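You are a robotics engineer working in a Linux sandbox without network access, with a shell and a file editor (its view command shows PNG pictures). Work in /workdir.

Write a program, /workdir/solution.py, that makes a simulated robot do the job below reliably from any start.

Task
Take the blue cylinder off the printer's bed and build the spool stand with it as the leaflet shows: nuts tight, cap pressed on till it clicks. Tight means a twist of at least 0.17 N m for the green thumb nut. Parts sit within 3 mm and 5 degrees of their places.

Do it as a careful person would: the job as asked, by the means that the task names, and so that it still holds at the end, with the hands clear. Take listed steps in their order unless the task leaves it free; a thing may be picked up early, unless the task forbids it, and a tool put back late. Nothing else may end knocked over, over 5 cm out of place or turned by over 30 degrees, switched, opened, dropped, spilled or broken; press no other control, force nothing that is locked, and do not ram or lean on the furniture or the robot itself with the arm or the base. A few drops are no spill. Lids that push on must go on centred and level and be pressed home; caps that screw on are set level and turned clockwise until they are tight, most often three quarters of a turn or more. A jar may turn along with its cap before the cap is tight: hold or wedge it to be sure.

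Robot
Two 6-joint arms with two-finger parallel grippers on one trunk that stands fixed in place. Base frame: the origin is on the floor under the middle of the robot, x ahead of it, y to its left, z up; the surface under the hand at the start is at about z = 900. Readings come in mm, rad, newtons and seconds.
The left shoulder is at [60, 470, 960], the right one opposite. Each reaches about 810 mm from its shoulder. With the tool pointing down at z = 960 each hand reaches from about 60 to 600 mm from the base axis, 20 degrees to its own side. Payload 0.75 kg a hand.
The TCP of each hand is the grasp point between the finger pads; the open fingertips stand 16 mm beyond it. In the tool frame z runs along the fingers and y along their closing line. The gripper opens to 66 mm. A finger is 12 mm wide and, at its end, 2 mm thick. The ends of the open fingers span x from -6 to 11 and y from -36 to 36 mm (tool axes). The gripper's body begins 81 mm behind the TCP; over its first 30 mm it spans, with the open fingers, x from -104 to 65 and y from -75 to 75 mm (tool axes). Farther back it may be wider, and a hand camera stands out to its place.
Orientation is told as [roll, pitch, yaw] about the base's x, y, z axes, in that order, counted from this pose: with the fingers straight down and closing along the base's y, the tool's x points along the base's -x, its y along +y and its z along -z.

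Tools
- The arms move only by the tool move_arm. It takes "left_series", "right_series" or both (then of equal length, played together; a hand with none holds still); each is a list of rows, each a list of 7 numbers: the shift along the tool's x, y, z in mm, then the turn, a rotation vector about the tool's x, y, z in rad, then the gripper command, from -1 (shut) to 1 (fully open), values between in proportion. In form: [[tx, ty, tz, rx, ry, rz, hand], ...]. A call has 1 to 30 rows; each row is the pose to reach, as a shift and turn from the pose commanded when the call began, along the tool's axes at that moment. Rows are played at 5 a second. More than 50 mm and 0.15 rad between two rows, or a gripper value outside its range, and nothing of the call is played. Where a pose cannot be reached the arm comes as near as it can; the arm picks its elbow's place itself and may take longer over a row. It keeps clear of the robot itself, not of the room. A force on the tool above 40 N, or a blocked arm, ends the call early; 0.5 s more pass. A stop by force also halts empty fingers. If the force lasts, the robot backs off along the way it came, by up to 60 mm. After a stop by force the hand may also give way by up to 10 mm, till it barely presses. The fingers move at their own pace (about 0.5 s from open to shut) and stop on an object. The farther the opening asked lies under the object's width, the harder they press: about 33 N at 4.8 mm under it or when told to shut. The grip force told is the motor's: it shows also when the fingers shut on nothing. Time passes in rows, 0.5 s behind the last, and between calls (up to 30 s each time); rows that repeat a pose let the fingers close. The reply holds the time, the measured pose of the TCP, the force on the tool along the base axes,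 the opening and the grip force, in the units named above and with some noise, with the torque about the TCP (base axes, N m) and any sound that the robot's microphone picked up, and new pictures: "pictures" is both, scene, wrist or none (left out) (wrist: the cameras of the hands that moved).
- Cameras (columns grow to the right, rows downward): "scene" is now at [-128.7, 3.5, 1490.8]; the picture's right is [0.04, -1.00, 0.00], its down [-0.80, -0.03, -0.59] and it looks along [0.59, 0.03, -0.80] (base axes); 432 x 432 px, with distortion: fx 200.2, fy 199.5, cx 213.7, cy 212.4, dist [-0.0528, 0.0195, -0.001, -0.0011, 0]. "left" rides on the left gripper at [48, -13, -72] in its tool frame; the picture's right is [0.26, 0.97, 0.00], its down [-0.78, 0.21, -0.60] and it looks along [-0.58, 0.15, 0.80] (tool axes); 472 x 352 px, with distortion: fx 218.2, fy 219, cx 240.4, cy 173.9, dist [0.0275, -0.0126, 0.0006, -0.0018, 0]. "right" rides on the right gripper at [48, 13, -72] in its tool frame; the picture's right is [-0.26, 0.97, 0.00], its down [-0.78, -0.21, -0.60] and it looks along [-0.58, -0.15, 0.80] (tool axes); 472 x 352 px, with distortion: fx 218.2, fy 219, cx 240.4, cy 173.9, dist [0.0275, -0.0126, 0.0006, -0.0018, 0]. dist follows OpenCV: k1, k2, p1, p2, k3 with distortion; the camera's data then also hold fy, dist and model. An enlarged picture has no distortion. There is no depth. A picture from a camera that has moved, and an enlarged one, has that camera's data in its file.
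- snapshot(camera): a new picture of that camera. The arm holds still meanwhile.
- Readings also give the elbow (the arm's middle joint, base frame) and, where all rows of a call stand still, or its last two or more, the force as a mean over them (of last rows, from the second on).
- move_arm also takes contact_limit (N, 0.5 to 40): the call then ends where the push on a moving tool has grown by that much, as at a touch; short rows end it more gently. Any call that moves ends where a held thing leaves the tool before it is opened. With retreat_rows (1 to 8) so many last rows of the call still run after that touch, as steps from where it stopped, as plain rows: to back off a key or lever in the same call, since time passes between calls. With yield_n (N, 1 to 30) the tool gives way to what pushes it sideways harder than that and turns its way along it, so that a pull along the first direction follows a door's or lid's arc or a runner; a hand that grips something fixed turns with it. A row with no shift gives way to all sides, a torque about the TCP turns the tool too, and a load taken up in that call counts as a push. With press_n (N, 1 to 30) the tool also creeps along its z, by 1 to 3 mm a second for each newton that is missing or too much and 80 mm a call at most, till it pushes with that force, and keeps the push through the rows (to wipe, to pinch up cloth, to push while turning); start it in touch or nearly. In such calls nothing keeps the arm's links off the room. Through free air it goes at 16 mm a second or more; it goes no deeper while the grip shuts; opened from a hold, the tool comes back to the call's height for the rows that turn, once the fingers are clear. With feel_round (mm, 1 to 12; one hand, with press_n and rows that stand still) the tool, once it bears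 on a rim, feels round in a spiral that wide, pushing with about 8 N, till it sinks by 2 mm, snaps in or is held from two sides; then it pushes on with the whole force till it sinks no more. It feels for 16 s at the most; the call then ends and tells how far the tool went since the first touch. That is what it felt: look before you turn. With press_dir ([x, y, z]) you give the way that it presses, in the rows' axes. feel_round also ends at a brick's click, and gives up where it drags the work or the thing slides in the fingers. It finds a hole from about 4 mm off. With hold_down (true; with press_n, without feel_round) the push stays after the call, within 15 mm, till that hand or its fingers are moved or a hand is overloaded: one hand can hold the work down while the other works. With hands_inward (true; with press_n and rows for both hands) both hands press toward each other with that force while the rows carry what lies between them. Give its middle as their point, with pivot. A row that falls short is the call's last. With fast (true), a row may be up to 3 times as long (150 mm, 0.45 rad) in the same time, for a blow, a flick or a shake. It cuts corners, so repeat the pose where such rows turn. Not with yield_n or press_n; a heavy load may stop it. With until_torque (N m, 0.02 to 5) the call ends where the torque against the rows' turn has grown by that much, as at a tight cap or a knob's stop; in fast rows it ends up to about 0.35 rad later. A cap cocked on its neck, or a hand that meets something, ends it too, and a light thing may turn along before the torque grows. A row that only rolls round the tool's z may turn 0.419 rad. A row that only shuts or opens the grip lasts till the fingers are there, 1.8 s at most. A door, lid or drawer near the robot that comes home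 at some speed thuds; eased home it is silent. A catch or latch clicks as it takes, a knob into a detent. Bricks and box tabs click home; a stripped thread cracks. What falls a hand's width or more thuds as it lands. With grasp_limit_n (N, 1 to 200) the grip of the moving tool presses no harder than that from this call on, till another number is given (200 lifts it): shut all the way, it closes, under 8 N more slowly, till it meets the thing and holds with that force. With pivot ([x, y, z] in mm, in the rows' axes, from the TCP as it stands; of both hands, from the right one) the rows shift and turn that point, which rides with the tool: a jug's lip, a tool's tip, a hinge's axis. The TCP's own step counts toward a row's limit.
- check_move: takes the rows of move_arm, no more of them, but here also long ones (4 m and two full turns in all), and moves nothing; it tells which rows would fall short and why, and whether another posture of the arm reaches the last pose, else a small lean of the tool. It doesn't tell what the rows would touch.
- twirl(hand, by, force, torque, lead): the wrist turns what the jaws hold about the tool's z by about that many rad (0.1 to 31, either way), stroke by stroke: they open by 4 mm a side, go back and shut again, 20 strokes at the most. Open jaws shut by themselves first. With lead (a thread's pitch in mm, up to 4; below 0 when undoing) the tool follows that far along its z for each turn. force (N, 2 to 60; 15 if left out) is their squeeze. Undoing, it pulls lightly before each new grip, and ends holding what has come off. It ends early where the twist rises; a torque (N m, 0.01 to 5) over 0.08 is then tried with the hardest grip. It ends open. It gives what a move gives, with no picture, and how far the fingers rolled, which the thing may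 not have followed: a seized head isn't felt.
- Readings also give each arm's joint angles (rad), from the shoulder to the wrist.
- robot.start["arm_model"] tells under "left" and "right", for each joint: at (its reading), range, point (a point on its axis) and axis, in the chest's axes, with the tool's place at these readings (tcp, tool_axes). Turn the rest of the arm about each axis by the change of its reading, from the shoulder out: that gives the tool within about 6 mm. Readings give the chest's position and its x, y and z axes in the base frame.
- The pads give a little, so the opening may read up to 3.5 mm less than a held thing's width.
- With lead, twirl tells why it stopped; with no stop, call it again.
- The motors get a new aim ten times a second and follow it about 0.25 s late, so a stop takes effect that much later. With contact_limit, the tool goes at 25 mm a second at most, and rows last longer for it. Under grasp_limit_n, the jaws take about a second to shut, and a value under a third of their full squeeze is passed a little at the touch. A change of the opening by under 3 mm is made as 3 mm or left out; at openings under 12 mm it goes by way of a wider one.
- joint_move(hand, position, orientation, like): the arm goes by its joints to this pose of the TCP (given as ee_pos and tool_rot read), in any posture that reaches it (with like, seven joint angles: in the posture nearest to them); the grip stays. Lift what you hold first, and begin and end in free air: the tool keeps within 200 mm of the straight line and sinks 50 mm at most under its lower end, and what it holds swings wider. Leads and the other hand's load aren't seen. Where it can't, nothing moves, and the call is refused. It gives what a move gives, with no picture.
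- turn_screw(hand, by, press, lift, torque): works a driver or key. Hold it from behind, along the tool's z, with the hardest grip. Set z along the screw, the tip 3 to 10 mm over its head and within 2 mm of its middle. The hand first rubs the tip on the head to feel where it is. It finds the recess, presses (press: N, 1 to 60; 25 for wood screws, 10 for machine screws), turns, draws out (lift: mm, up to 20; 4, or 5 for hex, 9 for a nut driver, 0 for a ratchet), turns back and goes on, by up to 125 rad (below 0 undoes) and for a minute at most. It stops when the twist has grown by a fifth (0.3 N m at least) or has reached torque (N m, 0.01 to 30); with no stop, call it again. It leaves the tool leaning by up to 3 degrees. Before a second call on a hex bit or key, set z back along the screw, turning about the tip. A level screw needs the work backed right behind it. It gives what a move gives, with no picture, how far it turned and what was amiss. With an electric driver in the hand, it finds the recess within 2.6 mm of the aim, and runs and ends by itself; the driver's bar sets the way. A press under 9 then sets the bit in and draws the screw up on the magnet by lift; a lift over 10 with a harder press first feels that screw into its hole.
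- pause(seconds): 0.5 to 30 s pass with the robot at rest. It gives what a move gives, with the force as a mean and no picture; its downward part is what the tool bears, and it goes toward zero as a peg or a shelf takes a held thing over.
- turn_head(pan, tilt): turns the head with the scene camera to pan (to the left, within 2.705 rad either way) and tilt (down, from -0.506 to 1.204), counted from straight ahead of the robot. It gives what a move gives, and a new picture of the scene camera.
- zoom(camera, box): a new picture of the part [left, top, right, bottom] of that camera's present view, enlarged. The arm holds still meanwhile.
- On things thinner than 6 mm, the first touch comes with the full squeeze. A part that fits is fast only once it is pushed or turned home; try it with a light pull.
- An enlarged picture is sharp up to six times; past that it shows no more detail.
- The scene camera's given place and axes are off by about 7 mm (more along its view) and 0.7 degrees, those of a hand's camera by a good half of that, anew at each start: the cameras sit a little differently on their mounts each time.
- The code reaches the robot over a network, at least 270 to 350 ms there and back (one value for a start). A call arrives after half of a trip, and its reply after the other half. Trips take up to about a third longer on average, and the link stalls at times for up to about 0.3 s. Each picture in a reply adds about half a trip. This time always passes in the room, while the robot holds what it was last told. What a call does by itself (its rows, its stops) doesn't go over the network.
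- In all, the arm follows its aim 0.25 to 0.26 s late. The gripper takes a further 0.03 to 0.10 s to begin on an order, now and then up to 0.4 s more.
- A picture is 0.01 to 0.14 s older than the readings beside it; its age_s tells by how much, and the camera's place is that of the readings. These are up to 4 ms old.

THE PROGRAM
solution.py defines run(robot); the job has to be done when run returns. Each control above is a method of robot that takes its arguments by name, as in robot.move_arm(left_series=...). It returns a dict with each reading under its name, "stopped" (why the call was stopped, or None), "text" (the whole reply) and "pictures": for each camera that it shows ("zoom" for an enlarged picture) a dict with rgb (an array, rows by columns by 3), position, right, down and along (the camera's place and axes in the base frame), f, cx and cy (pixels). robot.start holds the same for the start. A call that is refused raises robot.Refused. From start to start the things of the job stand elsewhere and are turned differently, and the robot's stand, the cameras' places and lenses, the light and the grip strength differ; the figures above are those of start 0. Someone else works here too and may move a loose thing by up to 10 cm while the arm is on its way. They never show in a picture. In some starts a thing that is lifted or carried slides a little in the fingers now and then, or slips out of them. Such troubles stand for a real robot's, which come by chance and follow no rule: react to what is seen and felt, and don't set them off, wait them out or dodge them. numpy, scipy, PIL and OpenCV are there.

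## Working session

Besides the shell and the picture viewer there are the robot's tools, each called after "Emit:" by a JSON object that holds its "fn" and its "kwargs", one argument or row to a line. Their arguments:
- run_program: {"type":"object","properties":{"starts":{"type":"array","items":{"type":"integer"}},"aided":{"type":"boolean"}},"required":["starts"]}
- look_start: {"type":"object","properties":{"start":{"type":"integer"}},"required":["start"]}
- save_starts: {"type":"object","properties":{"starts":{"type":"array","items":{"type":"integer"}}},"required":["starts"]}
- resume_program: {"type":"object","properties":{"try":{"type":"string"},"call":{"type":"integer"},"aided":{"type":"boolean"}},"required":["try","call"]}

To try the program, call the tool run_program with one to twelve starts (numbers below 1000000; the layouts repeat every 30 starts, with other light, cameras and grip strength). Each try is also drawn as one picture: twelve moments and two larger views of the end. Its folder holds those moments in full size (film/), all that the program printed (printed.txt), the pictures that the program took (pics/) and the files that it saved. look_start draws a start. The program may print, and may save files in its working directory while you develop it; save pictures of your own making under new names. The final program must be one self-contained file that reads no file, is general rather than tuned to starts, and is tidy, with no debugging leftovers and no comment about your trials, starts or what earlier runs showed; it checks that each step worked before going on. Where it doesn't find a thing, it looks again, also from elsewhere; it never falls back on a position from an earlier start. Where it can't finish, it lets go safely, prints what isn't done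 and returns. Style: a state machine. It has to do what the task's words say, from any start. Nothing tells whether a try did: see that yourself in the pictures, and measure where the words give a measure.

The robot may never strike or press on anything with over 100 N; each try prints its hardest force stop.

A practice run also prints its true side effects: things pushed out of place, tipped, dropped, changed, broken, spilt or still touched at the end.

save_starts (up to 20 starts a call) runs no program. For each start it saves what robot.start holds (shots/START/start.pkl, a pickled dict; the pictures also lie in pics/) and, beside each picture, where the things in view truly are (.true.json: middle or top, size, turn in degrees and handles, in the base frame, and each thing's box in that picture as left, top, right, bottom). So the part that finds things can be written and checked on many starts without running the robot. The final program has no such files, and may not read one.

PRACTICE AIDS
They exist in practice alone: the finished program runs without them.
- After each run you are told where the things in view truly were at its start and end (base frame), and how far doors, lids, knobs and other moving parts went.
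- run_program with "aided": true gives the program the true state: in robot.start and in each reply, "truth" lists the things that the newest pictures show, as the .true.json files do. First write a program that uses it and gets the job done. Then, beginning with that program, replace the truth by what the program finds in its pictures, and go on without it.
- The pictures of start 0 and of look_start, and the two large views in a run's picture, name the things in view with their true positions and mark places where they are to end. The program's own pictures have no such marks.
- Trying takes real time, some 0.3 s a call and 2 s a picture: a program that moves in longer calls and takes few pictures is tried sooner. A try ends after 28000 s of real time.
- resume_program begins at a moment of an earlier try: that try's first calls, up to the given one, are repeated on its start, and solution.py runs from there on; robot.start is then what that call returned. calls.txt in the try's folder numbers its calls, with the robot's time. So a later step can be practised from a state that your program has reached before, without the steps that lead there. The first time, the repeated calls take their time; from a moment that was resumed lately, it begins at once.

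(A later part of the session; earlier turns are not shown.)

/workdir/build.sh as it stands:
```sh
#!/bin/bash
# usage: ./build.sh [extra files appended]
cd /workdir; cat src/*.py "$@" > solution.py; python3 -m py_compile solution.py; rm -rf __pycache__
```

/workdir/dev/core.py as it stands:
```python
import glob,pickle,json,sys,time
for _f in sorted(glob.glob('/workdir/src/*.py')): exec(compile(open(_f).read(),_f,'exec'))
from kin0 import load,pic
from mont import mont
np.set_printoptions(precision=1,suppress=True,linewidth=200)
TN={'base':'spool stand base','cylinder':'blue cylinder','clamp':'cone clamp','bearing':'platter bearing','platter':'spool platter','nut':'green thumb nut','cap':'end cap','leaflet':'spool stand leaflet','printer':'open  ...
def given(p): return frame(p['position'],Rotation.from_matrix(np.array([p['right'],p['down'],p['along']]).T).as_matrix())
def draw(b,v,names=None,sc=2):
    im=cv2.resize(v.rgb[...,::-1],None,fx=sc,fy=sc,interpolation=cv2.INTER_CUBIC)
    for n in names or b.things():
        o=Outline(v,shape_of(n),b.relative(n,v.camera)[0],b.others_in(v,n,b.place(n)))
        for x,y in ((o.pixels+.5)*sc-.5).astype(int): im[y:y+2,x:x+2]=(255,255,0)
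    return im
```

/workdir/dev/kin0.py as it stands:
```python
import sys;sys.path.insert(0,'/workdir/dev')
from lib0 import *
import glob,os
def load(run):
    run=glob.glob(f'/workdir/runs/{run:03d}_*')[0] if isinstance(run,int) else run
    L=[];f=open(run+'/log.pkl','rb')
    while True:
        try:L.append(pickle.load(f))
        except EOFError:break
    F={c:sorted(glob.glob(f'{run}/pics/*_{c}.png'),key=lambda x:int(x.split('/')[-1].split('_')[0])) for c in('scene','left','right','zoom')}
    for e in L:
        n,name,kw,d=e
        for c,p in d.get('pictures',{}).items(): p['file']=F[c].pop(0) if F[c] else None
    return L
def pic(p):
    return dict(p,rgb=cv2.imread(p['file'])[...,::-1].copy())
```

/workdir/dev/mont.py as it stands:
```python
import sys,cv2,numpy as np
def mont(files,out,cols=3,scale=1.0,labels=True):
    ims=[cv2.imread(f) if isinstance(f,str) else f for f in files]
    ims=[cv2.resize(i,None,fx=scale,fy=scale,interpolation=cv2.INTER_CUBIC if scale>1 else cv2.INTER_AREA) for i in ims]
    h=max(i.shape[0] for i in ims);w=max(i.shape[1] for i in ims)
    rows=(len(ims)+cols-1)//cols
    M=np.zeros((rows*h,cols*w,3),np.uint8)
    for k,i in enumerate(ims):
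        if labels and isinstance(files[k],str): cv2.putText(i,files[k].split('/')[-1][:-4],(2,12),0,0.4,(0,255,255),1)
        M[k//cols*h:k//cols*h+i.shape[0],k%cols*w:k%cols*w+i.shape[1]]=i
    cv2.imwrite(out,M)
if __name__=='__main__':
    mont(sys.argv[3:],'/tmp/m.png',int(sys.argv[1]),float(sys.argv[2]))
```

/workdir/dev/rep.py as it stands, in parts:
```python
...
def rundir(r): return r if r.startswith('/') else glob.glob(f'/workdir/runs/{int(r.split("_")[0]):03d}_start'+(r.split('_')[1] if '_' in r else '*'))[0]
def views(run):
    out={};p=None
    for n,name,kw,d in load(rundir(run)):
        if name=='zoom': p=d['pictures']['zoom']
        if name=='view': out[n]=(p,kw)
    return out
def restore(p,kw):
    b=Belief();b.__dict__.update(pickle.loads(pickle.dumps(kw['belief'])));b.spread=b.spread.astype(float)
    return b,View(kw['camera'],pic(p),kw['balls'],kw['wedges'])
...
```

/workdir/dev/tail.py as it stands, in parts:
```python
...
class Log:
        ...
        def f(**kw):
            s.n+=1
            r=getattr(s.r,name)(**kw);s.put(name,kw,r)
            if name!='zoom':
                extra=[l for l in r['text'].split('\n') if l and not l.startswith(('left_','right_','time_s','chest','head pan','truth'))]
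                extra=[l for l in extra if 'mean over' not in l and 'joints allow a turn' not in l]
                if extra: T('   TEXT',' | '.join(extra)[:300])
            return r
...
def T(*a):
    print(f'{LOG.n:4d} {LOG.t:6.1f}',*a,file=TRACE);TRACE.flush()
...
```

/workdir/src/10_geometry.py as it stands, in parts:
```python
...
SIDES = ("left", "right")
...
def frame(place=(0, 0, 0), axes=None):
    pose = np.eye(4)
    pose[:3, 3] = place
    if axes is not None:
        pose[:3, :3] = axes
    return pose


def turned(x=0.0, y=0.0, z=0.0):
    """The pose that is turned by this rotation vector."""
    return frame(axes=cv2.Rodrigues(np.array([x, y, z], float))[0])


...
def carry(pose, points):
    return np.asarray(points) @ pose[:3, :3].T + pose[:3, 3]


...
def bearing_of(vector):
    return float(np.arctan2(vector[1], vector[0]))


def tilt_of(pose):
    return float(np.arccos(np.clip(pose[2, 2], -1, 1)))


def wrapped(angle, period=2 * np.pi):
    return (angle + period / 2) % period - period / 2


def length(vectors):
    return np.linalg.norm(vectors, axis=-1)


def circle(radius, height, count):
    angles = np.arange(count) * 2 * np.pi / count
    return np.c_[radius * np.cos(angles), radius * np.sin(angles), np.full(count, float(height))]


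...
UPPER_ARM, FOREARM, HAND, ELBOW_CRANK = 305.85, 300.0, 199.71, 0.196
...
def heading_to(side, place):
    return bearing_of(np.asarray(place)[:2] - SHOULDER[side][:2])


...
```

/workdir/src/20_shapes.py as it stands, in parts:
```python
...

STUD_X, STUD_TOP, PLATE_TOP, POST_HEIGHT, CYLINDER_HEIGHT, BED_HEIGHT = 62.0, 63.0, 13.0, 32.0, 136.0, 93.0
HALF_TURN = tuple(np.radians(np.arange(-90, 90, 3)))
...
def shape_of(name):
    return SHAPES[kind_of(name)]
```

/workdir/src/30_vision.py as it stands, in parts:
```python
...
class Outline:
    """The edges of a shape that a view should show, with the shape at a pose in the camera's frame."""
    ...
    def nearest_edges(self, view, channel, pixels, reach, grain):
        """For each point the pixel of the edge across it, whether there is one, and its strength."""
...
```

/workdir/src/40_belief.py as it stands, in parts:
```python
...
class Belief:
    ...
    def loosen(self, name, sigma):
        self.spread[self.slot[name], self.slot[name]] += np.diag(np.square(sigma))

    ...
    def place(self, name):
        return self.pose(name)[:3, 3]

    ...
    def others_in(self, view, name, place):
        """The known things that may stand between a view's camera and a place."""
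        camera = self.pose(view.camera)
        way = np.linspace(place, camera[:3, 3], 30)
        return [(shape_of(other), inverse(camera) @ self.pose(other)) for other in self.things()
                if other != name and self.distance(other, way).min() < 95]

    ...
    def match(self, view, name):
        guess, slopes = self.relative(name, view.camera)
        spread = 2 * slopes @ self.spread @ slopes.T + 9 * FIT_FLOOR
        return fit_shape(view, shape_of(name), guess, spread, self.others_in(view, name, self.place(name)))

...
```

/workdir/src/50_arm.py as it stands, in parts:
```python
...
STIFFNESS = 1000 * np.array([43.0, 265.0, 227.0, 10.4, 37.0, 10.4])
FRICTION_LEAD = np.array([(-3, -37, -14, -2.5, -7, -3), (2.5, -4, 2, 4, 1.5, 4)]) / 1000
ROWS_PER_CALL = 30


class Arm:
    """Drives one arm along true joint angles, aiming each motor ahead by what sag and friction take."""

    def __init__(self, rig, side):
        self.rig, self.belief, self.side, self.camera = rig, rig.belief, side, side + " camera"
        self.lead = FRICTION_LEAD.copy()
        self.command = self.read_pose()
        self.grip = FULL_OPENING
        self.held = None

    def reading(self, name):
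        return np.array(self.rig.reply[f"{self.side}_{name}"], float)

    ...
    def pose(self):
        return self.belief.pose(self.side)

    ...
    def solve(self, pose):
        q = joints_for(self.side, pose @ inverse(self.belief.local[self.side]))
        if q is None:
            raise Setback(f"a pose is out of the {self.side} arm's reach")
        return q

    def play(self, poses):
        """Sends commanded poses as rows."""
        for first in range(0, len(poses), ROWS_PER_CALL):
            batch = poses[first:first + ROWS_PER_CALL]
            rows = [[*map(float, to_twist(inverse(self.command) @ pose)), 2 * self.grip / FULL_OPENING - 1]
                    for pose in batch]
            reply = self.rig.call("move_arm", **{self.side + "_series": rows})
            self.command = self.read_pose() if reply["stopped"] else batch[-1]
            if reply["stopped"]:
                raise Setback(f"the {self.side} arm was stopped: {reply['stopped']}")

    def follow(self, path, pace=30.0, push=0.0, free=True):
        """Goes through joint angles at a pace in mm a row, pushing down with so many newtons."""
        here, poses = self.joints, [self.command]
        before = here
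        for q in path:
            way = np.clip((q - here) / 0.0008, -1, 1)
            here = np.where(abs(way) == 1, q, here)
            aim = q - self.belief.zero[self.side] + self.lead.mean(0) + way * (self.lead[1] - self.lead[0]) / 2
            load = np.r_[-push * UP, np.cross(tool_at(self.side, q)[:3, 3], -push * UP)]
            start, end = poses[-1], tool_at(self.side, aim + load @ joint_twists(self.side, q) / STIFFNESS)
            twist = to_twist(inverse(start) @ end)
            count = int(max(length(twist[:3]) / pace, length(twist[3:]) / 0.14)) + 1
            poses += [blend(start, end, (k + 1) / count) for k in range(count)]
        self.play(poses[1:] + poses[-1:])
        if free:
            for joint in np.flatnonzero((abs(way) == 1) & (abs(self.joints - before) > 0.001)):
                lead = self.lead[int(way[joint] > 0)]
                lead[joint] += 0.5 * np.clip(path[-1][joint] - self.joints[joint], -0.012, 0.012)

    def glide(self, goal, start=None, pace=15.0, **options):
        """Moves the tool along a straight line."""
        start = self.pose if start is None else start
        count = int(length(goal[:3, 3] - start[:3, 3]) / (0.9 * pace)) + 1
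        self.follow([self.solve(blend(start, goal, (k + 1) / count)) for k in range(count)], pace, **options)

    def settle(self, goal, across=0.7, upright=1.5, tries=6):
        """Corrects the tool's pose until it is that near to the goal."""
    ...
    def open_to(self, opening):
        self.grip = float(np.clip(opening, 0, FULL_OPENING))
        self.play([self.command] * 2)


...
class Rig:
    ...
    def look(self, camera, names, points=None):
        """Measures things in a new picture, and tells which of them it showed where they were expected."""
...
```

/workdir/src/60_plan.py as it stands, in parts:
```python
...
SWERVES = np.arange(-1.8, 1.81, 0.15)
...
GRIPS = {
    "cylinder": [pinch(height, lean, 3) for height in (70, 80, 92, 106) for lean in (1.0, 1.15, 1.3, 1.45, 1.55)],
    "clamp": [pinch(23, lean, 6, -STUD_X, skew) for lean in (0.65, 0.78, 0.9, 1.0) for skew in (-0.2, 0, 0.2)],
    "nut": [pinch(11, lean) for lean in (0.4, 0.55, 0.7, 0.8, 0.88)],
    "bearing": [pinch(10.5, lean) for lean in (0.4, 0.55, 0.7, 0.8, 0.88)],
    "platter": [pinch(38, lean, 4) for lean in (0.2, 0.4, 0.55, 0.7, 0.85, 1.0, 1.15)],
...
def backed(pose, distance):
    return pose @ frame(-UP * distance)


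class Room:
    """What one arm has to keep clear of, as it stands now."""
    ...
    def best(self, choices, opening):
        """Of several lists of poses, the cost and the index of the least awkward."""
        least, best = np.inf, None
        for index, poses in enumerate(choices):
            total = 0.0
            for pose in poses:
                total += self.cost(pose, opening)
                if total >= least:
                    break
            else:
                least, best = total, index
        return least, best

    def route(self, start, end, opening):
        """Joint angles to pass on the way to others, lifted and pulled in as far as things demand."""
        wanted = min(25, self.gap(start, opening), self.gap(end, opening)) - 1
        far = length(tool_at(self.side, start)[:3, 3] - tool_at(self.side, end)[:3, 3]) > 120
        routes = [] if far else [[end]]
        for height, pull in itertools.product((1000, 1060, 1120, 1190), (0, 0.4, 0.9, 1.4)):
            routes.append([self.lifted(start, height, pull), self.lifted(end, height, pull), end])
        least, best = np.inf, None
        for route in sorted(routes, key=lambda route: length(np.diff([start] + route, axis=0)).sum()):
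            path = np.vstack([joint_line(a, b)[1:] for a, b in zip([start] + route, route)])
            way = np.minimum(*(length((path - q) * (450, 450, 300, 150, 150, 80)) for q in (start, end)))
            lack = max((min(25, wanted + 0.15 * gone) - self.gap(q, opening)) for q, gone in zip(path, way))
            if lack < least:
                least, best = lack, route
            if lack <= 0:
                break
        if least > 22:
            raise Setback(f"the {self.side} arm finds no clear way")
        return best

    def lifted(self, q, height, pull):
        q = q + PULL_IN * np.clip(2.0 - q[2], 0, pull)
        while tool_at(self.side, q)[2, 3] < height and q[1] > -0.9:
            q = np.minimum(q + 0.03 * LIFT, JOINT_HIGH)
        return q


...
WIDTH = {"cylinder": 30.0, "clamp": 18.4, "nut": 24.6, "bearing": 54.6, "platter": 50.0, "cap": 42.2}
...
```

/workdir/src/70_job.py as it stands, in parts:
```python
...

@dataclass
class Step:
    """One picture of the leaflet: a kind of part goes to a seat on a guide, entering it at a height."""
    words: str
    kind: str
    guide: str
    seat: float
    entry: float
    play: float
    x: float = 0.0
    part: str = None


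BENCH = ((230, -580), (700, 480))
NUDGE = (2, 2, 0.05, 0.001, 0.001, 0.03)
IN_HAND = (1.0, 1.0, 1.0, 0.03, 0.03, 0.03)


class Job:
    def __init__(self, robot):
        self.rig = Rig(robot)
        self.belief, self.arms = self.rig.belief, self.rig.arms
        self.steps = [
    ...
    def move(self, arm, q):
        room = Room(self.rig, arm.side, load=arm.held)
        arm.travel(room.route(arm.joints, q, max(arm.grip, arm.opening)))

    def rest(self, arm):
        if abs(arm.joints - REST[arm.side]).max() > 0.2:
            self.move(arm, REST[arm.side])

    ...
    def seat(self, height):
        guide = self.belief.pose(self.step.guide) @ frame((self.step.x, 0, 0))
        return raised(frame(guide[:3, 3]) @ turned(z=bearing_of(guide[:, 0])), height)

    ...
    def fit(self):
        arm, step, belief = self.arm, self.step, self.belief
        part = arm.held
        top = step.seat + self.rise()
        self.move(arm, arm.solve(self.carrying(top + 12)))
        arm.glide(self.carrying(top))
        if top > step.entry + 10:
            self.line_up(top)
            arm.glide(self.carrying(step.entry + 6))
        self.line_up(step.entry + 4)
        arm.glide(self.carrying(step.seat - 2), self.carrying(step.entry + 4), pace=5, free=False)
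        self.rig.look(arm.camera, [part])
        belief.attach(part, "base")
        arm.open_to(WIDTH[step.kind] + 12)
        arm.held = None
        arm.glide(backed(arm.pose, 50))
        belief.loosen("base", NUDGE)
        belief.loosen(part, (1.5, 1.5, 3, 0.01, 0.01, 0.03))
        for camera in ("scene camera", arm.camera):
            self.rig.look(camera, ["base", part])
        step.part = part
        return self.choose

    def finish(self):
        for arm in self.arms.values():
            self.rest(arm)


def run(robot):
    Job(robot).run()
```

```bash
cd /workdir && python3 - <<'E'
p='src/60_plan.py';s=open(p).read()
i=s.index('        for height, pull in itertools');j=s.index('        least, best = np.inf, None\n        for route')
s=s[:i]+'''        for height, pull, first, last in itertools.product((1000, 1060, 1120, 1190), (0, 0.5, 1.2), *[(0, 0.25)] * 2):
            aside = np.eye(6)[0] * np.sign(end[0] - start[0])
            routes.append([self.lifted(start + first * aside, height, pull),
                           self.lifted(end - last * aside, height, pull), end])
'''+s[j:]
s+='''@dataclass
class Stroke:
    """How an arm turns a nut: with this grip, clockwise from one heading to another."""
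    cost: float
    side: str
    grip: np.ndarray
    start: float
    end: float


def plan_stroke(rig, side, nut, seat):
    room, plans = Room(rig, side, ignore=[nut]), []
    angles = heading_to(side, seat) + SWERVES
    for grip in GRIPS["nut"]:
        costs = [room.cost(frame(seat) @ turned(z=angle) @ grip, WIDTH["nut"] + 10) for angle in angles]
        for low, high in itertools.combinations(range(len(angles)), 2):
            cost = max(costs[low:high + 1]) + 8 / (angles[high] - angles[low])
            plans.append(Stroke(cost, side, grip, angles[high], angles[low]))
    return min(plans, key=lambda plan: plan.cost)


'''
open(p,'w').write(s)

p='src/50_arm.py';s=open(p).read()
s=s.replace('''FRICTION_LEAD = np.array([(-3, -37, -14, -2.5, -7, -3), (2.5, -4, 2, 4, 1.5, 4)]) / 1000
ROWS_PER_CALL = 30
''','''ROWS_PER_CALL = 30


def motor_lead(q, way):
    """How far each motor must be aimed past its angle against weight and friction, going this way."""
    hand = np.sin(q[1] + q[2] + q[4])
    arm = np.sin(q[1] + ELBOW_CRANK) + 0.65 * np.sin(q[1] + q[2]) + 0.15 * hand
    sag = np.array([0, -2.5 - 17.5 * arm, -6.5, 9 * np.sin(q[3]) * np.sin(q[4]), -2.7 * hand, 0])
    return (sag + way * np.array([3, 5.5 + 11 * arm, 8, 2.5, 3.4, 3.2])) / 1000
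''')
s=s.replace("        self.lead = FRICTION_LEAD.copy()\n","        self.sag_trim, self.friction_trim = np.zeros(6), np.zeros(6)\n")
s=s.replace("aim = q - self.belief.zero[self.side] + self.lead.mean(0) + way * (self.lead[1] - self.lead[0]) / 2","aim = self.aim(q, way)")
s=s.replace("aim = q - self.belief.zero[self.side] + self.lead.mean(0)\n","aim = self.aim(q, np.sign(q - self.joints))\n")
s=s.replace('''    def play(self, poses):''','''    def aim(self, q, way):
        return q - self.belief.zero[self.side] + motor_lead(q, way) + self.sag_trim + way * self.friction_trim

    def play(self, poses):''')
i=s.index('            for joint in np.flatnonzero');j=s.index('    def glide(')
s=s[:i]+'''            short = 0.2 * np.clip(path[-1] - self.joints, -0.006, 0.006) * (abs(way) == 1)
            self.sag_trim = np.clip(self.sag_trim + short, -0.007, 0.007)
            self.friction_trim = np.clip(self.friction_trim + way * short, -0.007, 0.007)

'''+s[j:]
s=s.replace("        before = here\n","")
open(p,'w').write(s)

p='src/20_shapes.py';s=open(p).read()
s=s.replace("62.0, 63.0, 13.0, 32.0","62.0, 63.0, 14.0, 32.0")
open(p,'w').write(s)

p='src/70_job.py';s=open(p).read()
s=s.replace('''        step.part = part
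        return self.choose
''','''        step.part = part
        return self.tighten if step.kind == "nut" else self.choose

    def tighten(self):
        step, belief = self.step, self.belief
        plan = min((plan_stroke(self.rig, side, step.part, self.seat(step.seat)[:3, 3]) for side in SIDES),
                   key=lambda plan: plan.cost)
        arm = self.arms[plan.side]
        if arm is not self.arm:
            self.rest(self.arm)
        self.arm = arm

        def at(heading):
            return frame(belief.place(step.part)) @ turned(z=heading) @ plan.grip

        sweep = np.linspace(plan.start, plan.end, int((plan.start - plan.end) / 0.125) + 2)
        arm.grip = WIDTH["nut"] + 12
        self.move(arm, arm.solve(backed(at(plan.start), 45)))
        arm.glide(at(plan.start))
        T('PLAN', plan.side, plan.cost, np.pi - tilt_of(plan.grip), plan.start - plan.end)
        for k in range(30):
            belief.loosen("base", np.multiply(NUDGE, 0.5))
            belief.loosen(step.part, (0.1, 0.1, 0.5, 0.005, 0.005, 0))
            self.rig.look(arm.camera, ["base", "clamp", step.part], carry(belief.pose(step.part), circle(45, -20, 8)))
            arm.settle(at(plan.start), 1.5, 2, 3)
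            arm.open_to(0)
            arm.follow([arm.solve(at(heading)) for heading in sweep[1:]], push=3, free=False)
            lag = wrapped(bearing_of(arm.pose[:, 1]) - bearing_of(at(plan.end)[:, 1]))
            T('STROKE', k, f'lag{lag:.3f}', arm.reading('wrist_torque') * 100, arm.reading('gripper_force'), belief.local[step.part][2, 3].round(2), [(t['centre'], t['yaw']) for t in LOG.truth if 'stand base' in t['name'] or ('nut' in t['name'] and t['centre'][2] > 930)])
            arm.open_to(WIDTH["nut"] + 12)
            arm.follow([arm.solve(at(heading)) for heading in sweep[-2::-1]])
        return None
''')
open(p,'w').write(s)
E
./build.sh dev/tail.py
```

```text
(no output)
```

Emit:
{"fn": "run_program", "kwargs": {
  "starts": [0],
  "aided": true
}}

```text
start 0: the program ran to its end; ended at 426 s after 201 calls; force stops 0; side effects: st clamp is still touched; picture: runs/014_start0/film.png
truly, at the start (base frame, mm): spool stand base middle [388.0, 3.0, 931.0], turned -102.0 degrees; blue cylinder middle [761.0, -267.0, 1061.0], turned -143.0 degrees; cone clamp middle [531.0, -149.0, 925.0], turned 101.0 degrees; platter bearing middle [367.0, -168.0, 906.0], turned 125.0 degrees; spool platter middle [464.0, 233.0, 926.0], turned 89.0 degrees; green thumb nut middle [329.0, 146.0, 907.0], turned -84.0 degrees; green thumb nut middle [280.0, -15.0, 907.0], turned -165.0 degrees; end cap middle [452.0, 143.0, 910.0], turned -169.0 degrees; open glue pot middle [570.0, -15.0, 909.0], turned -90.0 degrees; foam glue dabber middle [615.0, -75.0, 925.0]; sanding block middle [605.0, 240.0, 915.0], turned -32.0 degrees; sponge middle [635.0, 95.0, 916.0]; spool stand leaflet middle [378.0, 520.0, 1033.0], turned -91.0 degrees
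truly, at the end (base frame, mm): spool stand base middle [392.0, 4.0, 931.0], turned -100.0 degrees; blue cylinder middle [391.0, 4.0, 982.0], turned -102.0 degrees; cone clamp middle [391.0, 4.0, 939.0], turned 80.0 degrees; platter bearing middle [367.0, -168.0, 906.0], turned 125.0 degrees; spool platter middle [464.0, 233.0, 926.0], turned 89.0 degrees; green thumb nut middle [329.0, 146.0, 907.0], turned -84.0 degrees; green thumb nut middle [380.0, -57.0, 953.0], turned 164.0 degrees; end cap middle [452.0, 143.0, 910.0], turned -169.0 degrees; open glue pot middle [570.0, -15.0, 909.0], turned -90.0 degrees; foam glue dabber middle [615.0, -75.0, 925.0]; sponge middle [635.0, 95.0, 916.0]; support scrap middle [701.0, 6.0, 905.0], turned -20.0 degrees; sanding block middle [605.0, 240.0, 915.0], turned -32.0 degrees
truly, parts that move: printer purge button slides from 0 (shut) to 2 (open) mm: -0 at the start, -0 to -0 on the way, -0 at the end; printer heat button slides from 0 (shut) to 2 (open) mm: -0 at the start, -0 to -0 on the way, -0 at the end; printer stop button slides from 0 (shut) to 2 (open) mm: -0 at the start, -0 to -0 on the way, -0 at the end; printer bed out button slides from 0 (shut) to 2 (open) mm: -0 at the start, -0 to -0 on the way, -0 at the end; printer print button slides from 0 (shut) to 2 (open) mm: -0 at the start, -0 to -0 on the way, -0 at the end; laptop lid turns from 0 (shut) to 135 (open) degrees: 123 at the start, 123 to 123 on the way, 123 at the end; cable chain slides from 0 (shut) to 52 (open) mm: 0 at the start, 0 to 0 on the way, 0 at the end; print bed slides from 0 (shut) to 150 (open) mm: 150 at the start, 150 to 150 on the way, 150 at the end
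[201] tighten: the right arm was stopped: stopped in row 23 (right hand): the held thing left the tool; the commanded pose is now the measured one
^^^^^^
  File "solution.py", line 1282, in tighten
    arm.follow([arm.solve(at(heading)) for heading in sweep[1:]], push=3, free=False)
    ~~~~~~~~~~^^^^^^^^^^^^^^^^^^^^^^^^^^^^^^^^^^^^^^^^^^^^^^^^^^^^^^^^^^^^^^^^^^^^^^^
  File "solution.py", line 1336, in new
    r=old(self,*a,**k);after(self,r,*a,**k);return r
  File "solution.py", line 817, in follow
    self.play(poses[1:] + poses[-1:])
    ~~~~~~~~~^^^^^^^^^^^^^^^^^^^^^^^^
  File "solution.py", line 803, in play
    raise Setback(f"the {self.side} arm was stopped: {reply['stopped']}")
<run_path>.Setback: the right arm was stopped: stopped in row 23 (right hand): the held thing left the tool; the commanded pose is now the measured one

calls 201 cpu 28
```

```bash
cd /workdir; grep -E "PLAN|STROKE|TEXT|SETBACK" runs/014_start0/trace.txt | cut -c1-200;  grep -B7 -A2 "STROKE 2 " runs/014_start0/trace.txt | cut -c1-150
```

```text
 123  203.2 PLAN right 13.783703085922474 0.7000000000000002 2.5499999999999985
 126  210.4 STROKE 0 lag-0.007 [ 24. -20.  26.] 33.3 51.98 [([388.0, 3.0, 931.0], -102.0), ([376.0, -58.0, 959.0], 65.0)]
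 131  224.7 STROKE 1 lag-0.008 [ 25. -19.  23.] 33.4 51.67 [([389.0, 3.0, 931.0], -102.0), ([376.0, -58.0, 959.0], -83.0)]
 136  239.0 STROKE 2 lag-0.007 [ 17. -16.  22.] 33.3 51.25 [([388.0, 3.0, 931.0], -102.0), ([376.0, -58.0, 958.0], 127.0)]
 141  253.3 STROKE 3 lag-0.011 [ 19. -22.  20.] 33.3 50.95 [([388.0, 3.0, 931.0], -102.0), ([376.0, -58.0, 958.0], -22.0)]
 146  267.6 STROKE 4 lag-0.008 [ 27. -27.  25.] 32.8 50.54 [([389.0, 3.0, 931.0], -102.0), ([376.0, -58.0, 957.0], -172.0)]
 151  281.9 STROKE 5 lag-0.008 [28. -9. 20.] 32.8 50.13 [([389.0, 3.0, 931.0], -102.0), ([376.0, -58.0, 957.0], 38.0)]
 156  296.2 STROKE 6 lag-0.013 [ 33. -20.  20.] 33.9 49.73 [([389.0, 3.0, 931.0], -102.0), ([376.0, -58.0, 957.0], -112.0)]
 161  310.6 STROKE 7 lag-0.008 [ 40. -25.  24.] 32.9 49.32 [([389.0, 3.0, 931.0], -102.0), ([376.0, -58.0, 956.0], 98.0)]
 166  324.8 STROKE 8 lag-0.008 [ 32. -30.  28.] 32.9 48.9 [([389.0, 3.0, 931.0], -102.0), ([376.0, -57.0, 956.0], -53.0)]
 171  339.1 STROKE 9 lag-0.013 [ 42. -26.  25.] 33.0 48.48 [([389.0, 3.0, 931.0], -102.0), ([376.0, -57.0, 955.0], 159.0)]
 176  353.5 STROKE 10 lag-0.013 [13. -4. 20.] 33.1 48.07 [([389.0, 3.0, 931.0], -102.0), ([376.0, -58.0, 955.0], 10.0)]
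 181  368.0 STROKE 11 lag-0.015 [ 22. -29.  25.] 33.0 47.67 [([389.0, 3.0, 931.0], -102.0), ([376.0, -58.0, 954.0], -140.0)]
 186  382.5 STROKE 12 lag-0.006 [ 12. -18.  27.] 33.2 47.34 [([389.0, 3.0, 931.0], -102.0), ([376.0, -58.0, 954.0], 71.0)]
 191  396.9 STROKE 13 lag-0.006 [ 29. -22.  29.] 33.1 47.03 [([389.0, 3.0, 931.0], -102.0), ([376.0, -58.0, 954.0], -77.0)]
 196  411.3 STROKE 14 lag-0.003 [37. -1. 42.] 33.0 46.49 [([389.0, 3.0, 931.0], -102.0), ([376.0, -58.0, 953.0], 169.0)]
 201  426.1    TEXT stopped in row 23 (right hand): the held thing left the tool; the commanded pose is now the measured one
 201  426.1 SETBACK the right arm was stopped: stopped in row 23 (right hand): the held thing left the tool; the commanded pose is now the measured one
 132  226.0   grip r 36.6 -> 36.1 0.0
 133  231.4   go r [377.2 -61.2 969.6] miss[-0.6 -0.  -1. ] dq[ 1 -1  4 -1 -2  0] F[-12  -8  -2] Tz-0.24 o36.3
 134  231.4   see r base ok q0.65 s0.37 c24 e[-4.   0.6  0.6] tilt0/0
 134  231.4   see r clamp NO q0.10 s0.20 c20 e[-0.7  4.9 44. ] tilt5/0
 134  231.4   see r nut a ok q0.80 s0.58 c17 e[-3.   0.5 -0.2] tilt1/0
 135  233.5   grip r 0 -> 23.3 33.0
 136  239.0   go r [367.4 -56.8 968.5] miss[ 0.8 -0.3  0.6] dq[-7 -5  0 16 -7 -1] F[ 1 -8  4] Tz0.22 o23.3
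 136  239.0 STROKE 2 lag-0.007 [ 17. -16.  22.] 33.3 51.25 [([388.0, 3.0, 931.0], -102.0), ([376.0, -58.0, 958.0], 127.0)]
 137  240.4   grip r 36.6 -> 36.3 0.1
 138  245.8   go r [377.4 -61.3 969.2] miss[ 0.2 -0.1 -0.4] dq[-1  0  1  1 -1 -1] F[-12  -9  -2] Tz-0.24 o36.3
```

```bash
cd /workdir; stat -c '%y %n' solution.py runs/01[1-4]_start0/printed.txt runs/01[1-4]_start0/solution.py runs/014_start0/pics/{000_scene,010_zoom,134_zoom,194_zoom}.png| cut -c12-19,36-; tail -12 runs/014_start0/calls.txt | cut -c1-100; cd dev; python3 - <<'E'
from core import *
L=load(14)
for n,name,kw,d in L:
    if n>=181 and name=='move_arm':
        R=Rotation.from_euler('xyz',d['right_tool_rot']).as_matrix()@np.diag([-1,1,-1])
        print(n,(R.T@d['right_wrist_torque'])*100,d['right_ft_force'],d['right_ee_pos'],d['right_opening'],[(t['centre'],t['yaw']) for t in d.get('truth',[]) if 'nut' in t['name'] and t['centre'][2]>930])
print([t for t in L[-1][3]['truth'] if 'nut' in t['name'] or 'base' in t['name']])
E
awk '$1>=84 && $1<=100' ../runs/014_start0/trace.txt | grep -v "base\|cylinder" | cut -c1-140
```

```text
02:33:09 solution.py
02:13:43 runs/011_start0/printed.txt
02:20:36 runs/012_start0/printed.txt
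02:30:56 runs/013_start0/printed.txt
02:47:42 runs/014_start0/printed.txt
02:11:22 runs/011_start0/solution.py
02:16:40 runs/012_start0/solution.py
02:22:10 runs/013_start0/solution.py
02:33:50 runs/014_start0/solution.py
00:00:00 runs/014_start0/pics/000_scene.png
190 391.5 s move_arm
191 396.9 s move_arm
192 398.3 s move_arm
193 403.8 s move_arm
194 404.0 s zoom
195 405.9 s move_arm
196 411.3 s move_arm
197 412.7 s move_arm
198 418.2 s move_arm
199 418.5 s zoom
200 420.3 s move_arm
201 426.1 s move_arm
181 [-36.6 -24.3  -4.9] [-1.3, -9.9, 5.1] [370.3, -65.8, 959.3] 23.3 [([376.0, -58.0, 954.0], -140.0)]
182 [-15.6  -2.6   0.1] [0.4, -5.0, 6.2] [369.9, -66.4, 958.4] 35.9 [([376.0, -58.0, 954.0], -140.0)]
183 [27.6  0.4  1.2] [-11.3, -8.2, -1.6] [384.4, -63.5, 974.5] 36.3 [([376.0, -58.0, 954.0], -140.0)]
185 [-3.5  2.6  4.7] [-3.8, -4.5, 4.1] [384.3, -63.5, 974.5] 23.5 [([376.0, -58.0, 954.0], -141.0)]
186 [-28.  -15.3 -13.4] [0.5, -8.0, 4.4] [369.5, -65.5, 958.4] 23.3 [([376.0, -58.0, 954.0], 71.0)]
187 [-9.2 -4.8 -0.8] [-0.7, -7.5, 7.5] [368.8, -67.2, 958.2] 35.7 [([376.0, -58.0, 954.0], 71.0)]
188 [30.5  1.3  1.2] [-10.8, -7.5, -2.6] [383.8, -63.5, 974.3] 36.3 [([376.0, -58.0, 954.0], 71.0)]
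190 [34.3  0.5 -5.2] [-9.3, -8.5, -0.2] [384.0, -63.5, 974.0] 23.5 [([376.0, -58.0, 954.0], 72.0)]
191 [-43.3 -16.3  -4.8] [-0.8, -9.0, 3.7] [369.5, -65.7, 958.3] 23.5 [([376.0, -58.0, 954.0], -77.0)]
192 [-34.  -11.   -0.3] [-2.3, -8.0, 3.9] [368.3, -67.1, 958.4] 36.1 [([376.0, -58.0, 954.0], -77.0)]
193 [33.1  2.2  2.8] [-11.9, -8.0, -2.1] [383.1, -63.1, 972.7] 36.5 [([376.0, -58.0, 954.0], -77.0)]
195 [16.1  6.6  0.9] [-3.8, -4.4, 2.2] [384.1, -63.8, 973.7] 23.7 [([376.0, -58.0, 954.0], -74.0)]
196 [-54.2   5.5 -12.7] [-4.9, -11.8, 4.9] [365.0, -65.1, 958.0] 23.5 [([376.0, -58.0, 953.0], 169.0)]
197 [ -3.7 -12.7  -1.2] [-4.4, -9.3, 6.4] [365.3, -65.8, 958.1] 35.9 [([376.0, -58.0, 953.0], 168.0)]
198 [30.   5.5  3. ] [-12.1, -8.6, -1.6] [384.0, -63.5, 973.0] 36.5 [([376.0, -58.0, 953.0], 168.0)]
200 [ 15.5  -1.8 -10.6] [-0.3, -2.1, 4.6] [384.2, -64.0, 973.5] 23.7 [([376.0, -58.0, 953.0], 169.0)]
201 [-28.2 -11.2   0. ] [-2.5, -3.0, 0.8] [358.3, -64.3, 951.6] 0.0 [([380.0, -57.0, 953.0], 164.0)]
[{'name': 'spool stand base', 'centre': [392.0, 4.0, 931.0], 'size': [180.0, 110.0, 63.0], 'yaw': -100.0, 'tilt': 0, 'foot_top_z': [900.0, 963.0]}, {'name': 'green thumb nut', 'centre': [329.0, 146.0, 907.0], 'size': [25.0, 25.0, 15.0], 'yaw': -84.0, 'tilt': 0, 'foot_top_z': [900.0, 915.0]}, {'name': 'green thumb nut', 'centre': [380.0, -57.0, 953.0], 'size': [25.0, 25.0, 15.0], 'yaw': 164.0, 'tilt': 0, 'foot_top_z': [946.0, 961.0]}]
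  84  146.9   go r [371.  -61.8 998. ] miss[-0.3  2.1  0.5] dq[ 4  4 -9 -6  5 11] F[1 0 4] Tz0.1 o17.8
  85  146.9   see r clamp ok q0.88 s0.11 c17 e[-3.4 -0.   0.7] tilt1/1
  86  146.9   see s clamp ok q0.78 s0.61 c27 e[-3.9  0.2  1.4] tilt0/1
  87  149.7   go r [371.6 -62.  996.2] miss[-0.3  2.4 -0.1] dq[ 3  4 -3  5 -5  0] F[8 9 0] Tz0.11 o17.8
  88  150.9   go r [371.6 -62.  996.2] miss[ 0.1  1.  -0.5] dq[ 3  2 -2 -6 -3 11] F[ 7  8 -3] Tz-0.11 o17.8
  89  152.1   go r [371.6 -62.  996.2] miss[-0.2  0.3  0.1] dq[ 2  0  0 -6 -2 11] F[ 8  8 -2] Tz-0.08 o17.8
  90  152.1   see r clamp ok q0.77 s0.14 c17 e[-3.8  0.1  1.2] tilt0/0
  91  152.1   see s clamp ok q0.79 s0.62 c26 e[-3.7 -0.   1.1] tilt0/0
  92  157.8   go r [371.5 -61.9 941.3] miss[ 2.3  4.7 40.4] dq[  0 -64 -16  18  -2 -10] F[ -9 -11  29] Tz0.17 o17.8
  93  157.8   see r clamp NO q0.25 s0.10 c30 e[-1.2  3.7 -3.1] tilt5/1
  94  159.7   grip r 30.4 -> 30.9 0.0
  95  161.9   go r [360.1 -88.7 981.5] miss[-0.  -0.8  0. ] dq[ 0 -3  6 -3 -7  7] F[ 7  8 -2] Tz-0.14 o30.9
  96  161.9   see s clamp NO q0.09 s0.71 c15 e[-0.1  4.7 43.9] tilt5/0
  97  161.9   see r clamp NO q0.22 s0.27 c17 e[-0.2  4.5 44.1] tilt5/0
  97  161.9 STATE choose clamp on the studs right clamp cost5.6 lean0.65 h28 turns1,0
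  97  161.9 STATE take first nut tight right nut a cost8.2 lean0.40 h19 turns4,1
  98  167.7   go r [258.9 -36.9 978.7] miss[ 0.1 -2.8 -2.6] dq[-5 -3 11  8 -4 -9] F[-3 -9  0] Tz-0.08 o44.7
  99  167.7   see r nut a ok q0.85 s0.78 c35 e[-2.7 -1.3  0.5] tilt0/0
 100  170.1   go r [268.3 -26.1 942.3] miss[ 0.1 -0.6 -1.1] dq[-2  0  2  3 -1  0] F[-3 -7  0] Tz-0.07 o44.7stat: cannot statx 'runs/014_start0/pics/010_zoom.png': No such file or directory
stat: cannot statx 'runs/014_start0/pics/134_zoom.png': No such file or directory
stat: cannot statx 'runs/014_start0/pics/194_zoom.png': No such file or directory
```

```bash
cd /workdir/dev; COLS=3 SC=1.4 python3 rep.py 14 90:base,clamp 91:base,clamp 93 ; python3 - <<'E'
from core import *
for n,name,kw,d in load(14):
    if n in(89,92,93,94,95) and name not in('cmd','view'):
        print(n,name,d.get('right_wrist_torque'),[(t['centre'],t['yaw'],t['tilt'],t['foot_top_z']) for t in d.get('truth',[]) if t['name'] in('cone clamp','blue cylinder','spool stand base')])
E
```

```text
90 base True 0.87 0.45 25.9 [385.3   3.  900.2]
90 clamp True 0.77 0.14 16.9 [385.3   3.1 967.2]
91 base True 0.8 0.71 23.0 [385.3   3.  900.2]
91 clamp True 0.78 0.62 26.9 [385.3   3.  967.2]
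89 move_arm [0.16, -0.15, -0.08] [([388.0, 3.0, 931.0], -102.0, 0, [900.0, 963.0]), ([389.0, 3.0, 982.0], -102.0, 0, [914.0, 1050.0]), ([389.0, 3.0, 991.0], 78.0, 0, [966.0, 1017.0])]
92 move_arm [-0.24, 0.35, 0.17] [([388.0, 3.0, 931.0], -102.0, 0, [900.0, 963.0]), ([389.0, 3.0, 982.0], -102.0, 0, [914.0, 1051.0]), ([389.0, 4.0, 986.0], 78.0, 0, [961.0, 1012.0])]
93 zoom None [([388.0, 3.0, 931.0], -102.0, 0, [900.0, 963.0]), ([389.0, 3.0, 982.0], -102.0, 0, [914.0, 1050.0]), ([389.0, 4.0, 986.0], 78.0, 1, [961.0, 1011.0])]
94 move_arm [0.02, 0.02, -0.03] [([388.0, 3.0, 931.0], -102.0, 0, [900.0, 963.0]), ([389.0, 3.0, 982.0], -102.0, 0, [914.0, 1050.0]), ([388.0, 3.0, 939.0], 78.0, 0, [914.0, 964.0])]
95 move_arm [0.2, -0.22, -0.14] [([388.0, 3.0, 931.0], -102.0, 0, [900.0, 963.0]), ([389.0, 3.0, 982.0], -102.0, 0, [914.0, 1050.0]), ([388.0, 3.0, 939.0], 78.0, 0, [914.0, 964.0])]
```

View /tmp/m.png

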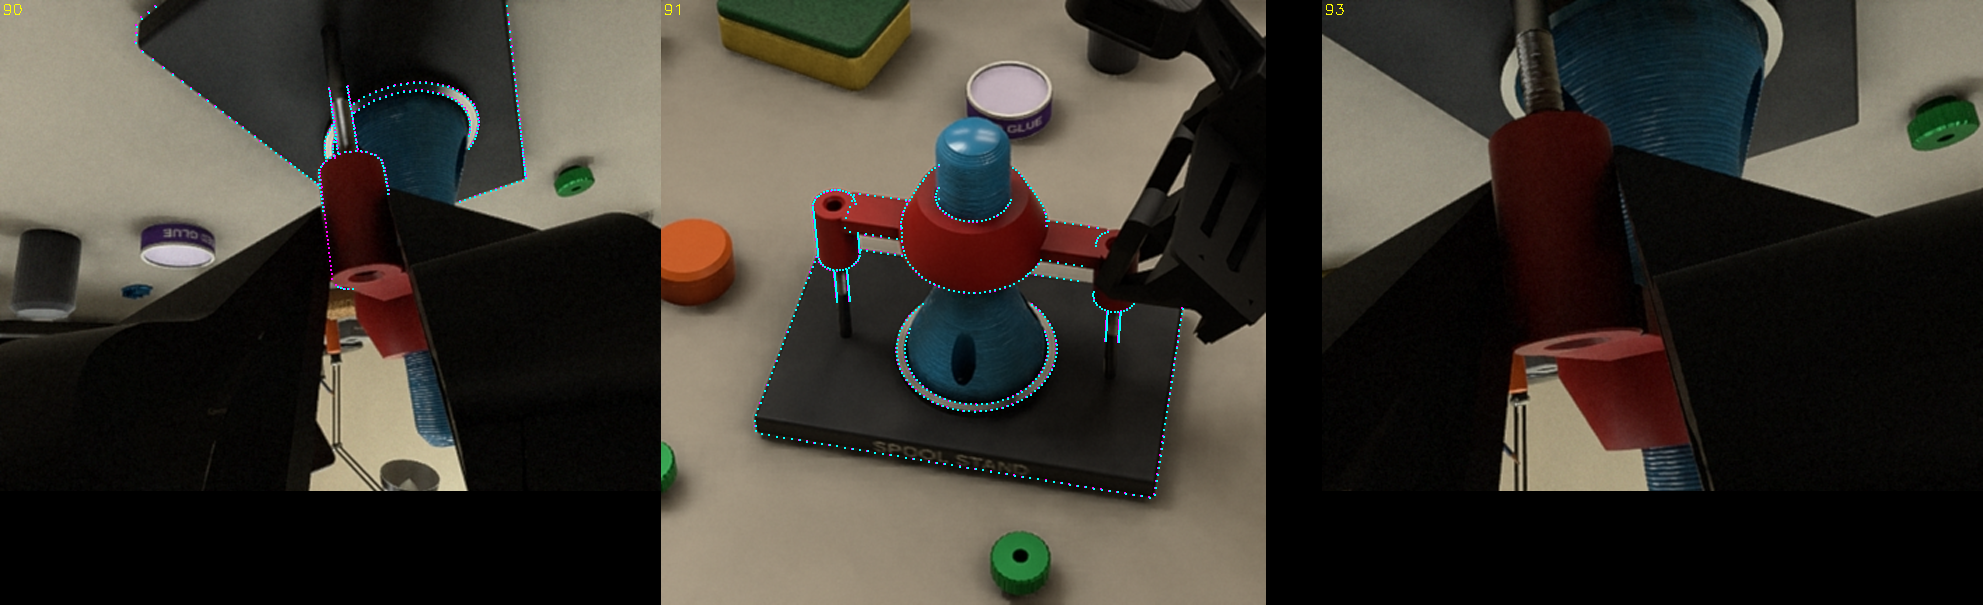

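```bash
cd /workdir/dev; cat > resid.py <<'E'
from rep import *
import collections
kinds=sys.argv[1].split(',');R=collections.defaultdict(list)
for run in sys.argv[2:]:
    V=views(run)
    for l in open(rundir(run)+'/trace.txt'):
        w=l.split()
        if len(w)<6 or w[2]!='see' or w[4] not in kinds or int(w[0]) not in V: continue
        m=w[4]+(' '+w[5] if w[4]=='nut' else '');b,v=restore(*V[int(w[0])])
        if m not in b.local: continue
        b.loosen(m,(.5,.5,1,.005,.005,.005));f=b.match(v,m)
        if f.quality<.45: continue
        o=Outline(v,shape_of(m),f.pose,b.others_in(v,m,b.place(m)))
        sc=v.focal[0]/length(carry(f.pose,o.points));g=np.hypot(.3,.12*sc.mean())
        e,found,st=o.nearest_edges(v,shape_of(m).channel,o.pixels,np.ceil(9*g),g)
        for p,x,ok in zip(o.points,((e-o.pixels)*o.across).sum(1)/sc,found):
            r=np.hypot(*p[:2]);r2=np.hypot(abs(p[0])-62,p[1])
            key=('post',round(r2),round(p[2]/8)*8) if r2<9.6 and w[4] in('base','clamp') else ('box',0,round(p[2]/5)*5) if (w[4]=='base' and r>40) or (w[4]=='clamp' and r>31.2) else ('r',round(r/2)*2,round(p[2]/(20 if 55<p[2]<122 else 4))*(20 if 55<p[2]<122 else 4))
            R[(w[4],)+key].append((x,ok,v.camera[0]=='s'))
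for k in sorted(R):
    a=np.array(R[k]);out=''
    if len(a)<25: continue
    for s in(0,1):
        c=a[a[:,2]==s];x=c[c[:,1]>0,0]
        out+=f" | n{len(c)} f{c[:,1].mean():.1f} {np.median(x):+.2f}~{np.median(abs(x-np.median(x))):.2f}" if len(x)>3 else ' | -'
    print(k[0][:3],*k[1:],out)
E
python3 resid.py base,cylinder,clamp,nut,bearing,platter 13
```

```text
bas box 0 0  | n599 f1.0 -0.13~0.19 | n1431 f0.8 -0.05~0.23
bas box 0 5  | n24 f1.0 -0.25~0.17 | n31 f1.0 -0.28~0.18
bas box 0 10  | n47 f1.0 -0.24~0.16 | n56 f1.0 -0.23~0.08
bas box 0 15  | n1812 f1.0 -0.01~0.04 | n997 f1.0 +0.00~0.04
bas post 1 64  | n40 f1.0 +0.02~0.09 | -
bas post 2 64  | n117 f1.0 +0.05~0.11 | -
bas post 3 40  | n293 f1.0 -0.16~0.30 | n185 f1.0 -0.38~0.49
bas post 3 48  | n309 f1.0 -0.08~0.37 | n231 f1.0 -0.05~0.51
bas post 3 56  | n360 f1.0 -0.05~0.29 | n247 f1.0 -0.16~0.45
bas post 3 64  | n178 f1.0 -0.13~0.19 | n225 f1.0 -0.10~0.16
bas r 32 20  | n1172 f0.9 +0.18~0.10 | n867 f0.9 +0.19~0.07
bas r 36 20  | n1358 f1.0 -0.01~0.06 | n1035 f1.0 -0.07~0.05
bea r 16 12  | n381 f1.0 +0.16~0.10 | n19 f1.0 +0.27~0.03
bea r 20 12  | n432 f1.0 -0.14~0.06 | n26 f1.0 -0.15~0.06
bea r 24 12  | n507 f1.0 -0.01~0.04 | n35 f1.0 -0.04~0.03
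bea r 28 12  | n532 f1.0 +0.01~0.10 | n40 f1.0 +0.35~0.37
cla box 0 25  | n69 f0.9 +0.65~0.17 | n157 f0.9 +0.94~0.06
cla box 0 30  | n30 f0.9 +0.01~0.07 | n172 f0.9 +0.09~0.06
cla post 8 32  | n62 f0.6 -0.12~0.24 | n34 f0.4 +0.07~0.04
cla post 9 0  | n371 f0.9 +0.01~0.07 | n538 f0.7 +0.06~0.10
cla post 9 8  | n189 f1.0 +0.09~0.09 | n245 f0.8 +0.08~0.09
cla post 9 16  | n153 f1.0 +0.14~0.13 | n158 f0.8 +0.07~0.15
cla post 9 24  | n121 f0.9 +0.10~0.21 | n108 f1.0 +0.26~0.12
cla post 9 32  | n180 f0.7 +0.16~0.15 | n304 f0.7 +0.16~0.11
cla r 16 48  | n69 f1.0 -0.06~0.07 | n355 f1.0 +0.09~0.08
cla r 24 48  | n117 f0.9 +0.01~0.10 | n174 f0.9 +0.09~0.08
cla r 26 44  | n10 f0.8 +0.01~0.05 | n22 f1.0 +0.06~0.17
cla r 28 24  | - | n25 f0.9 +1.24~0.06
cla r 28 40  | n20 f0.8 +0.00~0.04 | n44 f1.0 -0.05~0.29
cla r 30 24  | n10 f1.0 +0.07~0.13 | n40 f1.0 +0.69~0.14
cla r 30 32  | n11 f1.0 -0.00~0.07 | n48 f0.9 +0.30~0.15
cla r 30 36  | n18 f1.0 -0.02~0.05 | n44 f1.0 +0.09~0.15
cla r 32 24  | n123 f0.9 +0.00~0.16 | n392 f1.0 +0.26~0.13
cla r 32 28  | n15 f1.0 +0.65~0.09 | n20 f1.0 +1.04~0.07
cla r 32 32  | n22 f1.0 +0.09~0.11 | n138 f0.8 +0.45~0.22
cyl r 10 136  | n67 f1.0 -0.02~0.08 | n136 f1.0 -0.09~0.10
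cyl r 12 132  | n6 f1.0 +0.15~0.03 | n22 f1.0 +0.14~0.08
cyl r 14 48  | n22 f1.0 +0.23~0.18 | n21 f1.0 +1.14~0.41
cyl r 14 52  | n46 f1.0 -0.01~0.03 | n42 f1.0 +0.66~0.22
cyl r 14 60  | n163 f1.0 +0.03~0.07 | n114 f1.0 +0.52~0.21
cyl r 14 80  | n186 f1.0 +0.01~0.07 | n160 f1.0 +0.53~0.27
cyl r 14 100  | n158 f1.0 +0.03~0.10 | n223 f1.0 +0.56~0.34
cyl r 14 120  | n83 f0.9 +0.13~0.07 | n131 f1.0 +0.51~0.29
cyl r 14 124  | n14 f1.0 +0.17~0.05 | n22 f1.0 +0.54~0.28
cyl r 14 128  | n140 f1.0 -0.04~0.16 | n190 f1.0 +0.20~0.20
cyl r 14 132  | n6 f1.0 +0.23~0.24 | n22 f1.0 +0.20~0.06
cyl r 18 40  | n27 f1.0 +0.25~0.14 | n21 f1.0 +0.34~0.20
cyl r 20 36  | n26 f1.0 +0.03~0.12 | n22 f1.0 +0.15~0.14
cyl r 22 32  | n11 f1.0 +0.08~0.10 | n26 f1.0 +0.09~0.15
cyl r 30 0  | n21 f0.8 -0.05~0.11 | n148 f1.0 +0.19~0.49
cyl r 30 12  | n13 f0.9 +1.06~0.55 | n35 f1.0 -0.06~0.42
cyl r 32 0  | n81 f0.9 +0.20~0.34 | n442 f1.0 +0.04~0.32
cyl r 32 4  | n8 f0.9 +0.09~0.42 | n19 f0.9 +0.17~0.18
cyl r 32 8  | n14 f0.9 +0.16~0.27 | n34 f0.9 +1.26~0.97
cyl r 32 12  | n39 f0.9 +0.00~0.66 | n99 f0.9 -0.13~0.35
nut r 4 16  | n416 f1.0 -0.10~0.18 | n38 f1.0 -0.06~0.12
nut r 8 0  | n122 f1.0 +0.01~0.06 | n12 f1.0 +0.21~0.13
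nut r 10 16  | n176 f1.0 +0.05~0.10 | -
nut r 12 4  | n320 f1.0 +0.00~0.10 | n58 f1.0 -0.03~0.07
nut r 12 8  | n88 f0.9 +0.02~0.06 | n23 f1.0 -0.02~0.19
nut r 12 12  | n206 f1.0 +0.05~0.08 | n59 f1.0 +0.08~0.08
pla r 16 52  | n208 f1.0 -0.05~0.24 | -
pla r 24 52  | n273 f1.0 -0.02~0.05 | -
pla r 50 4  | n297 f1.0 +0.15~0.18 | -
```

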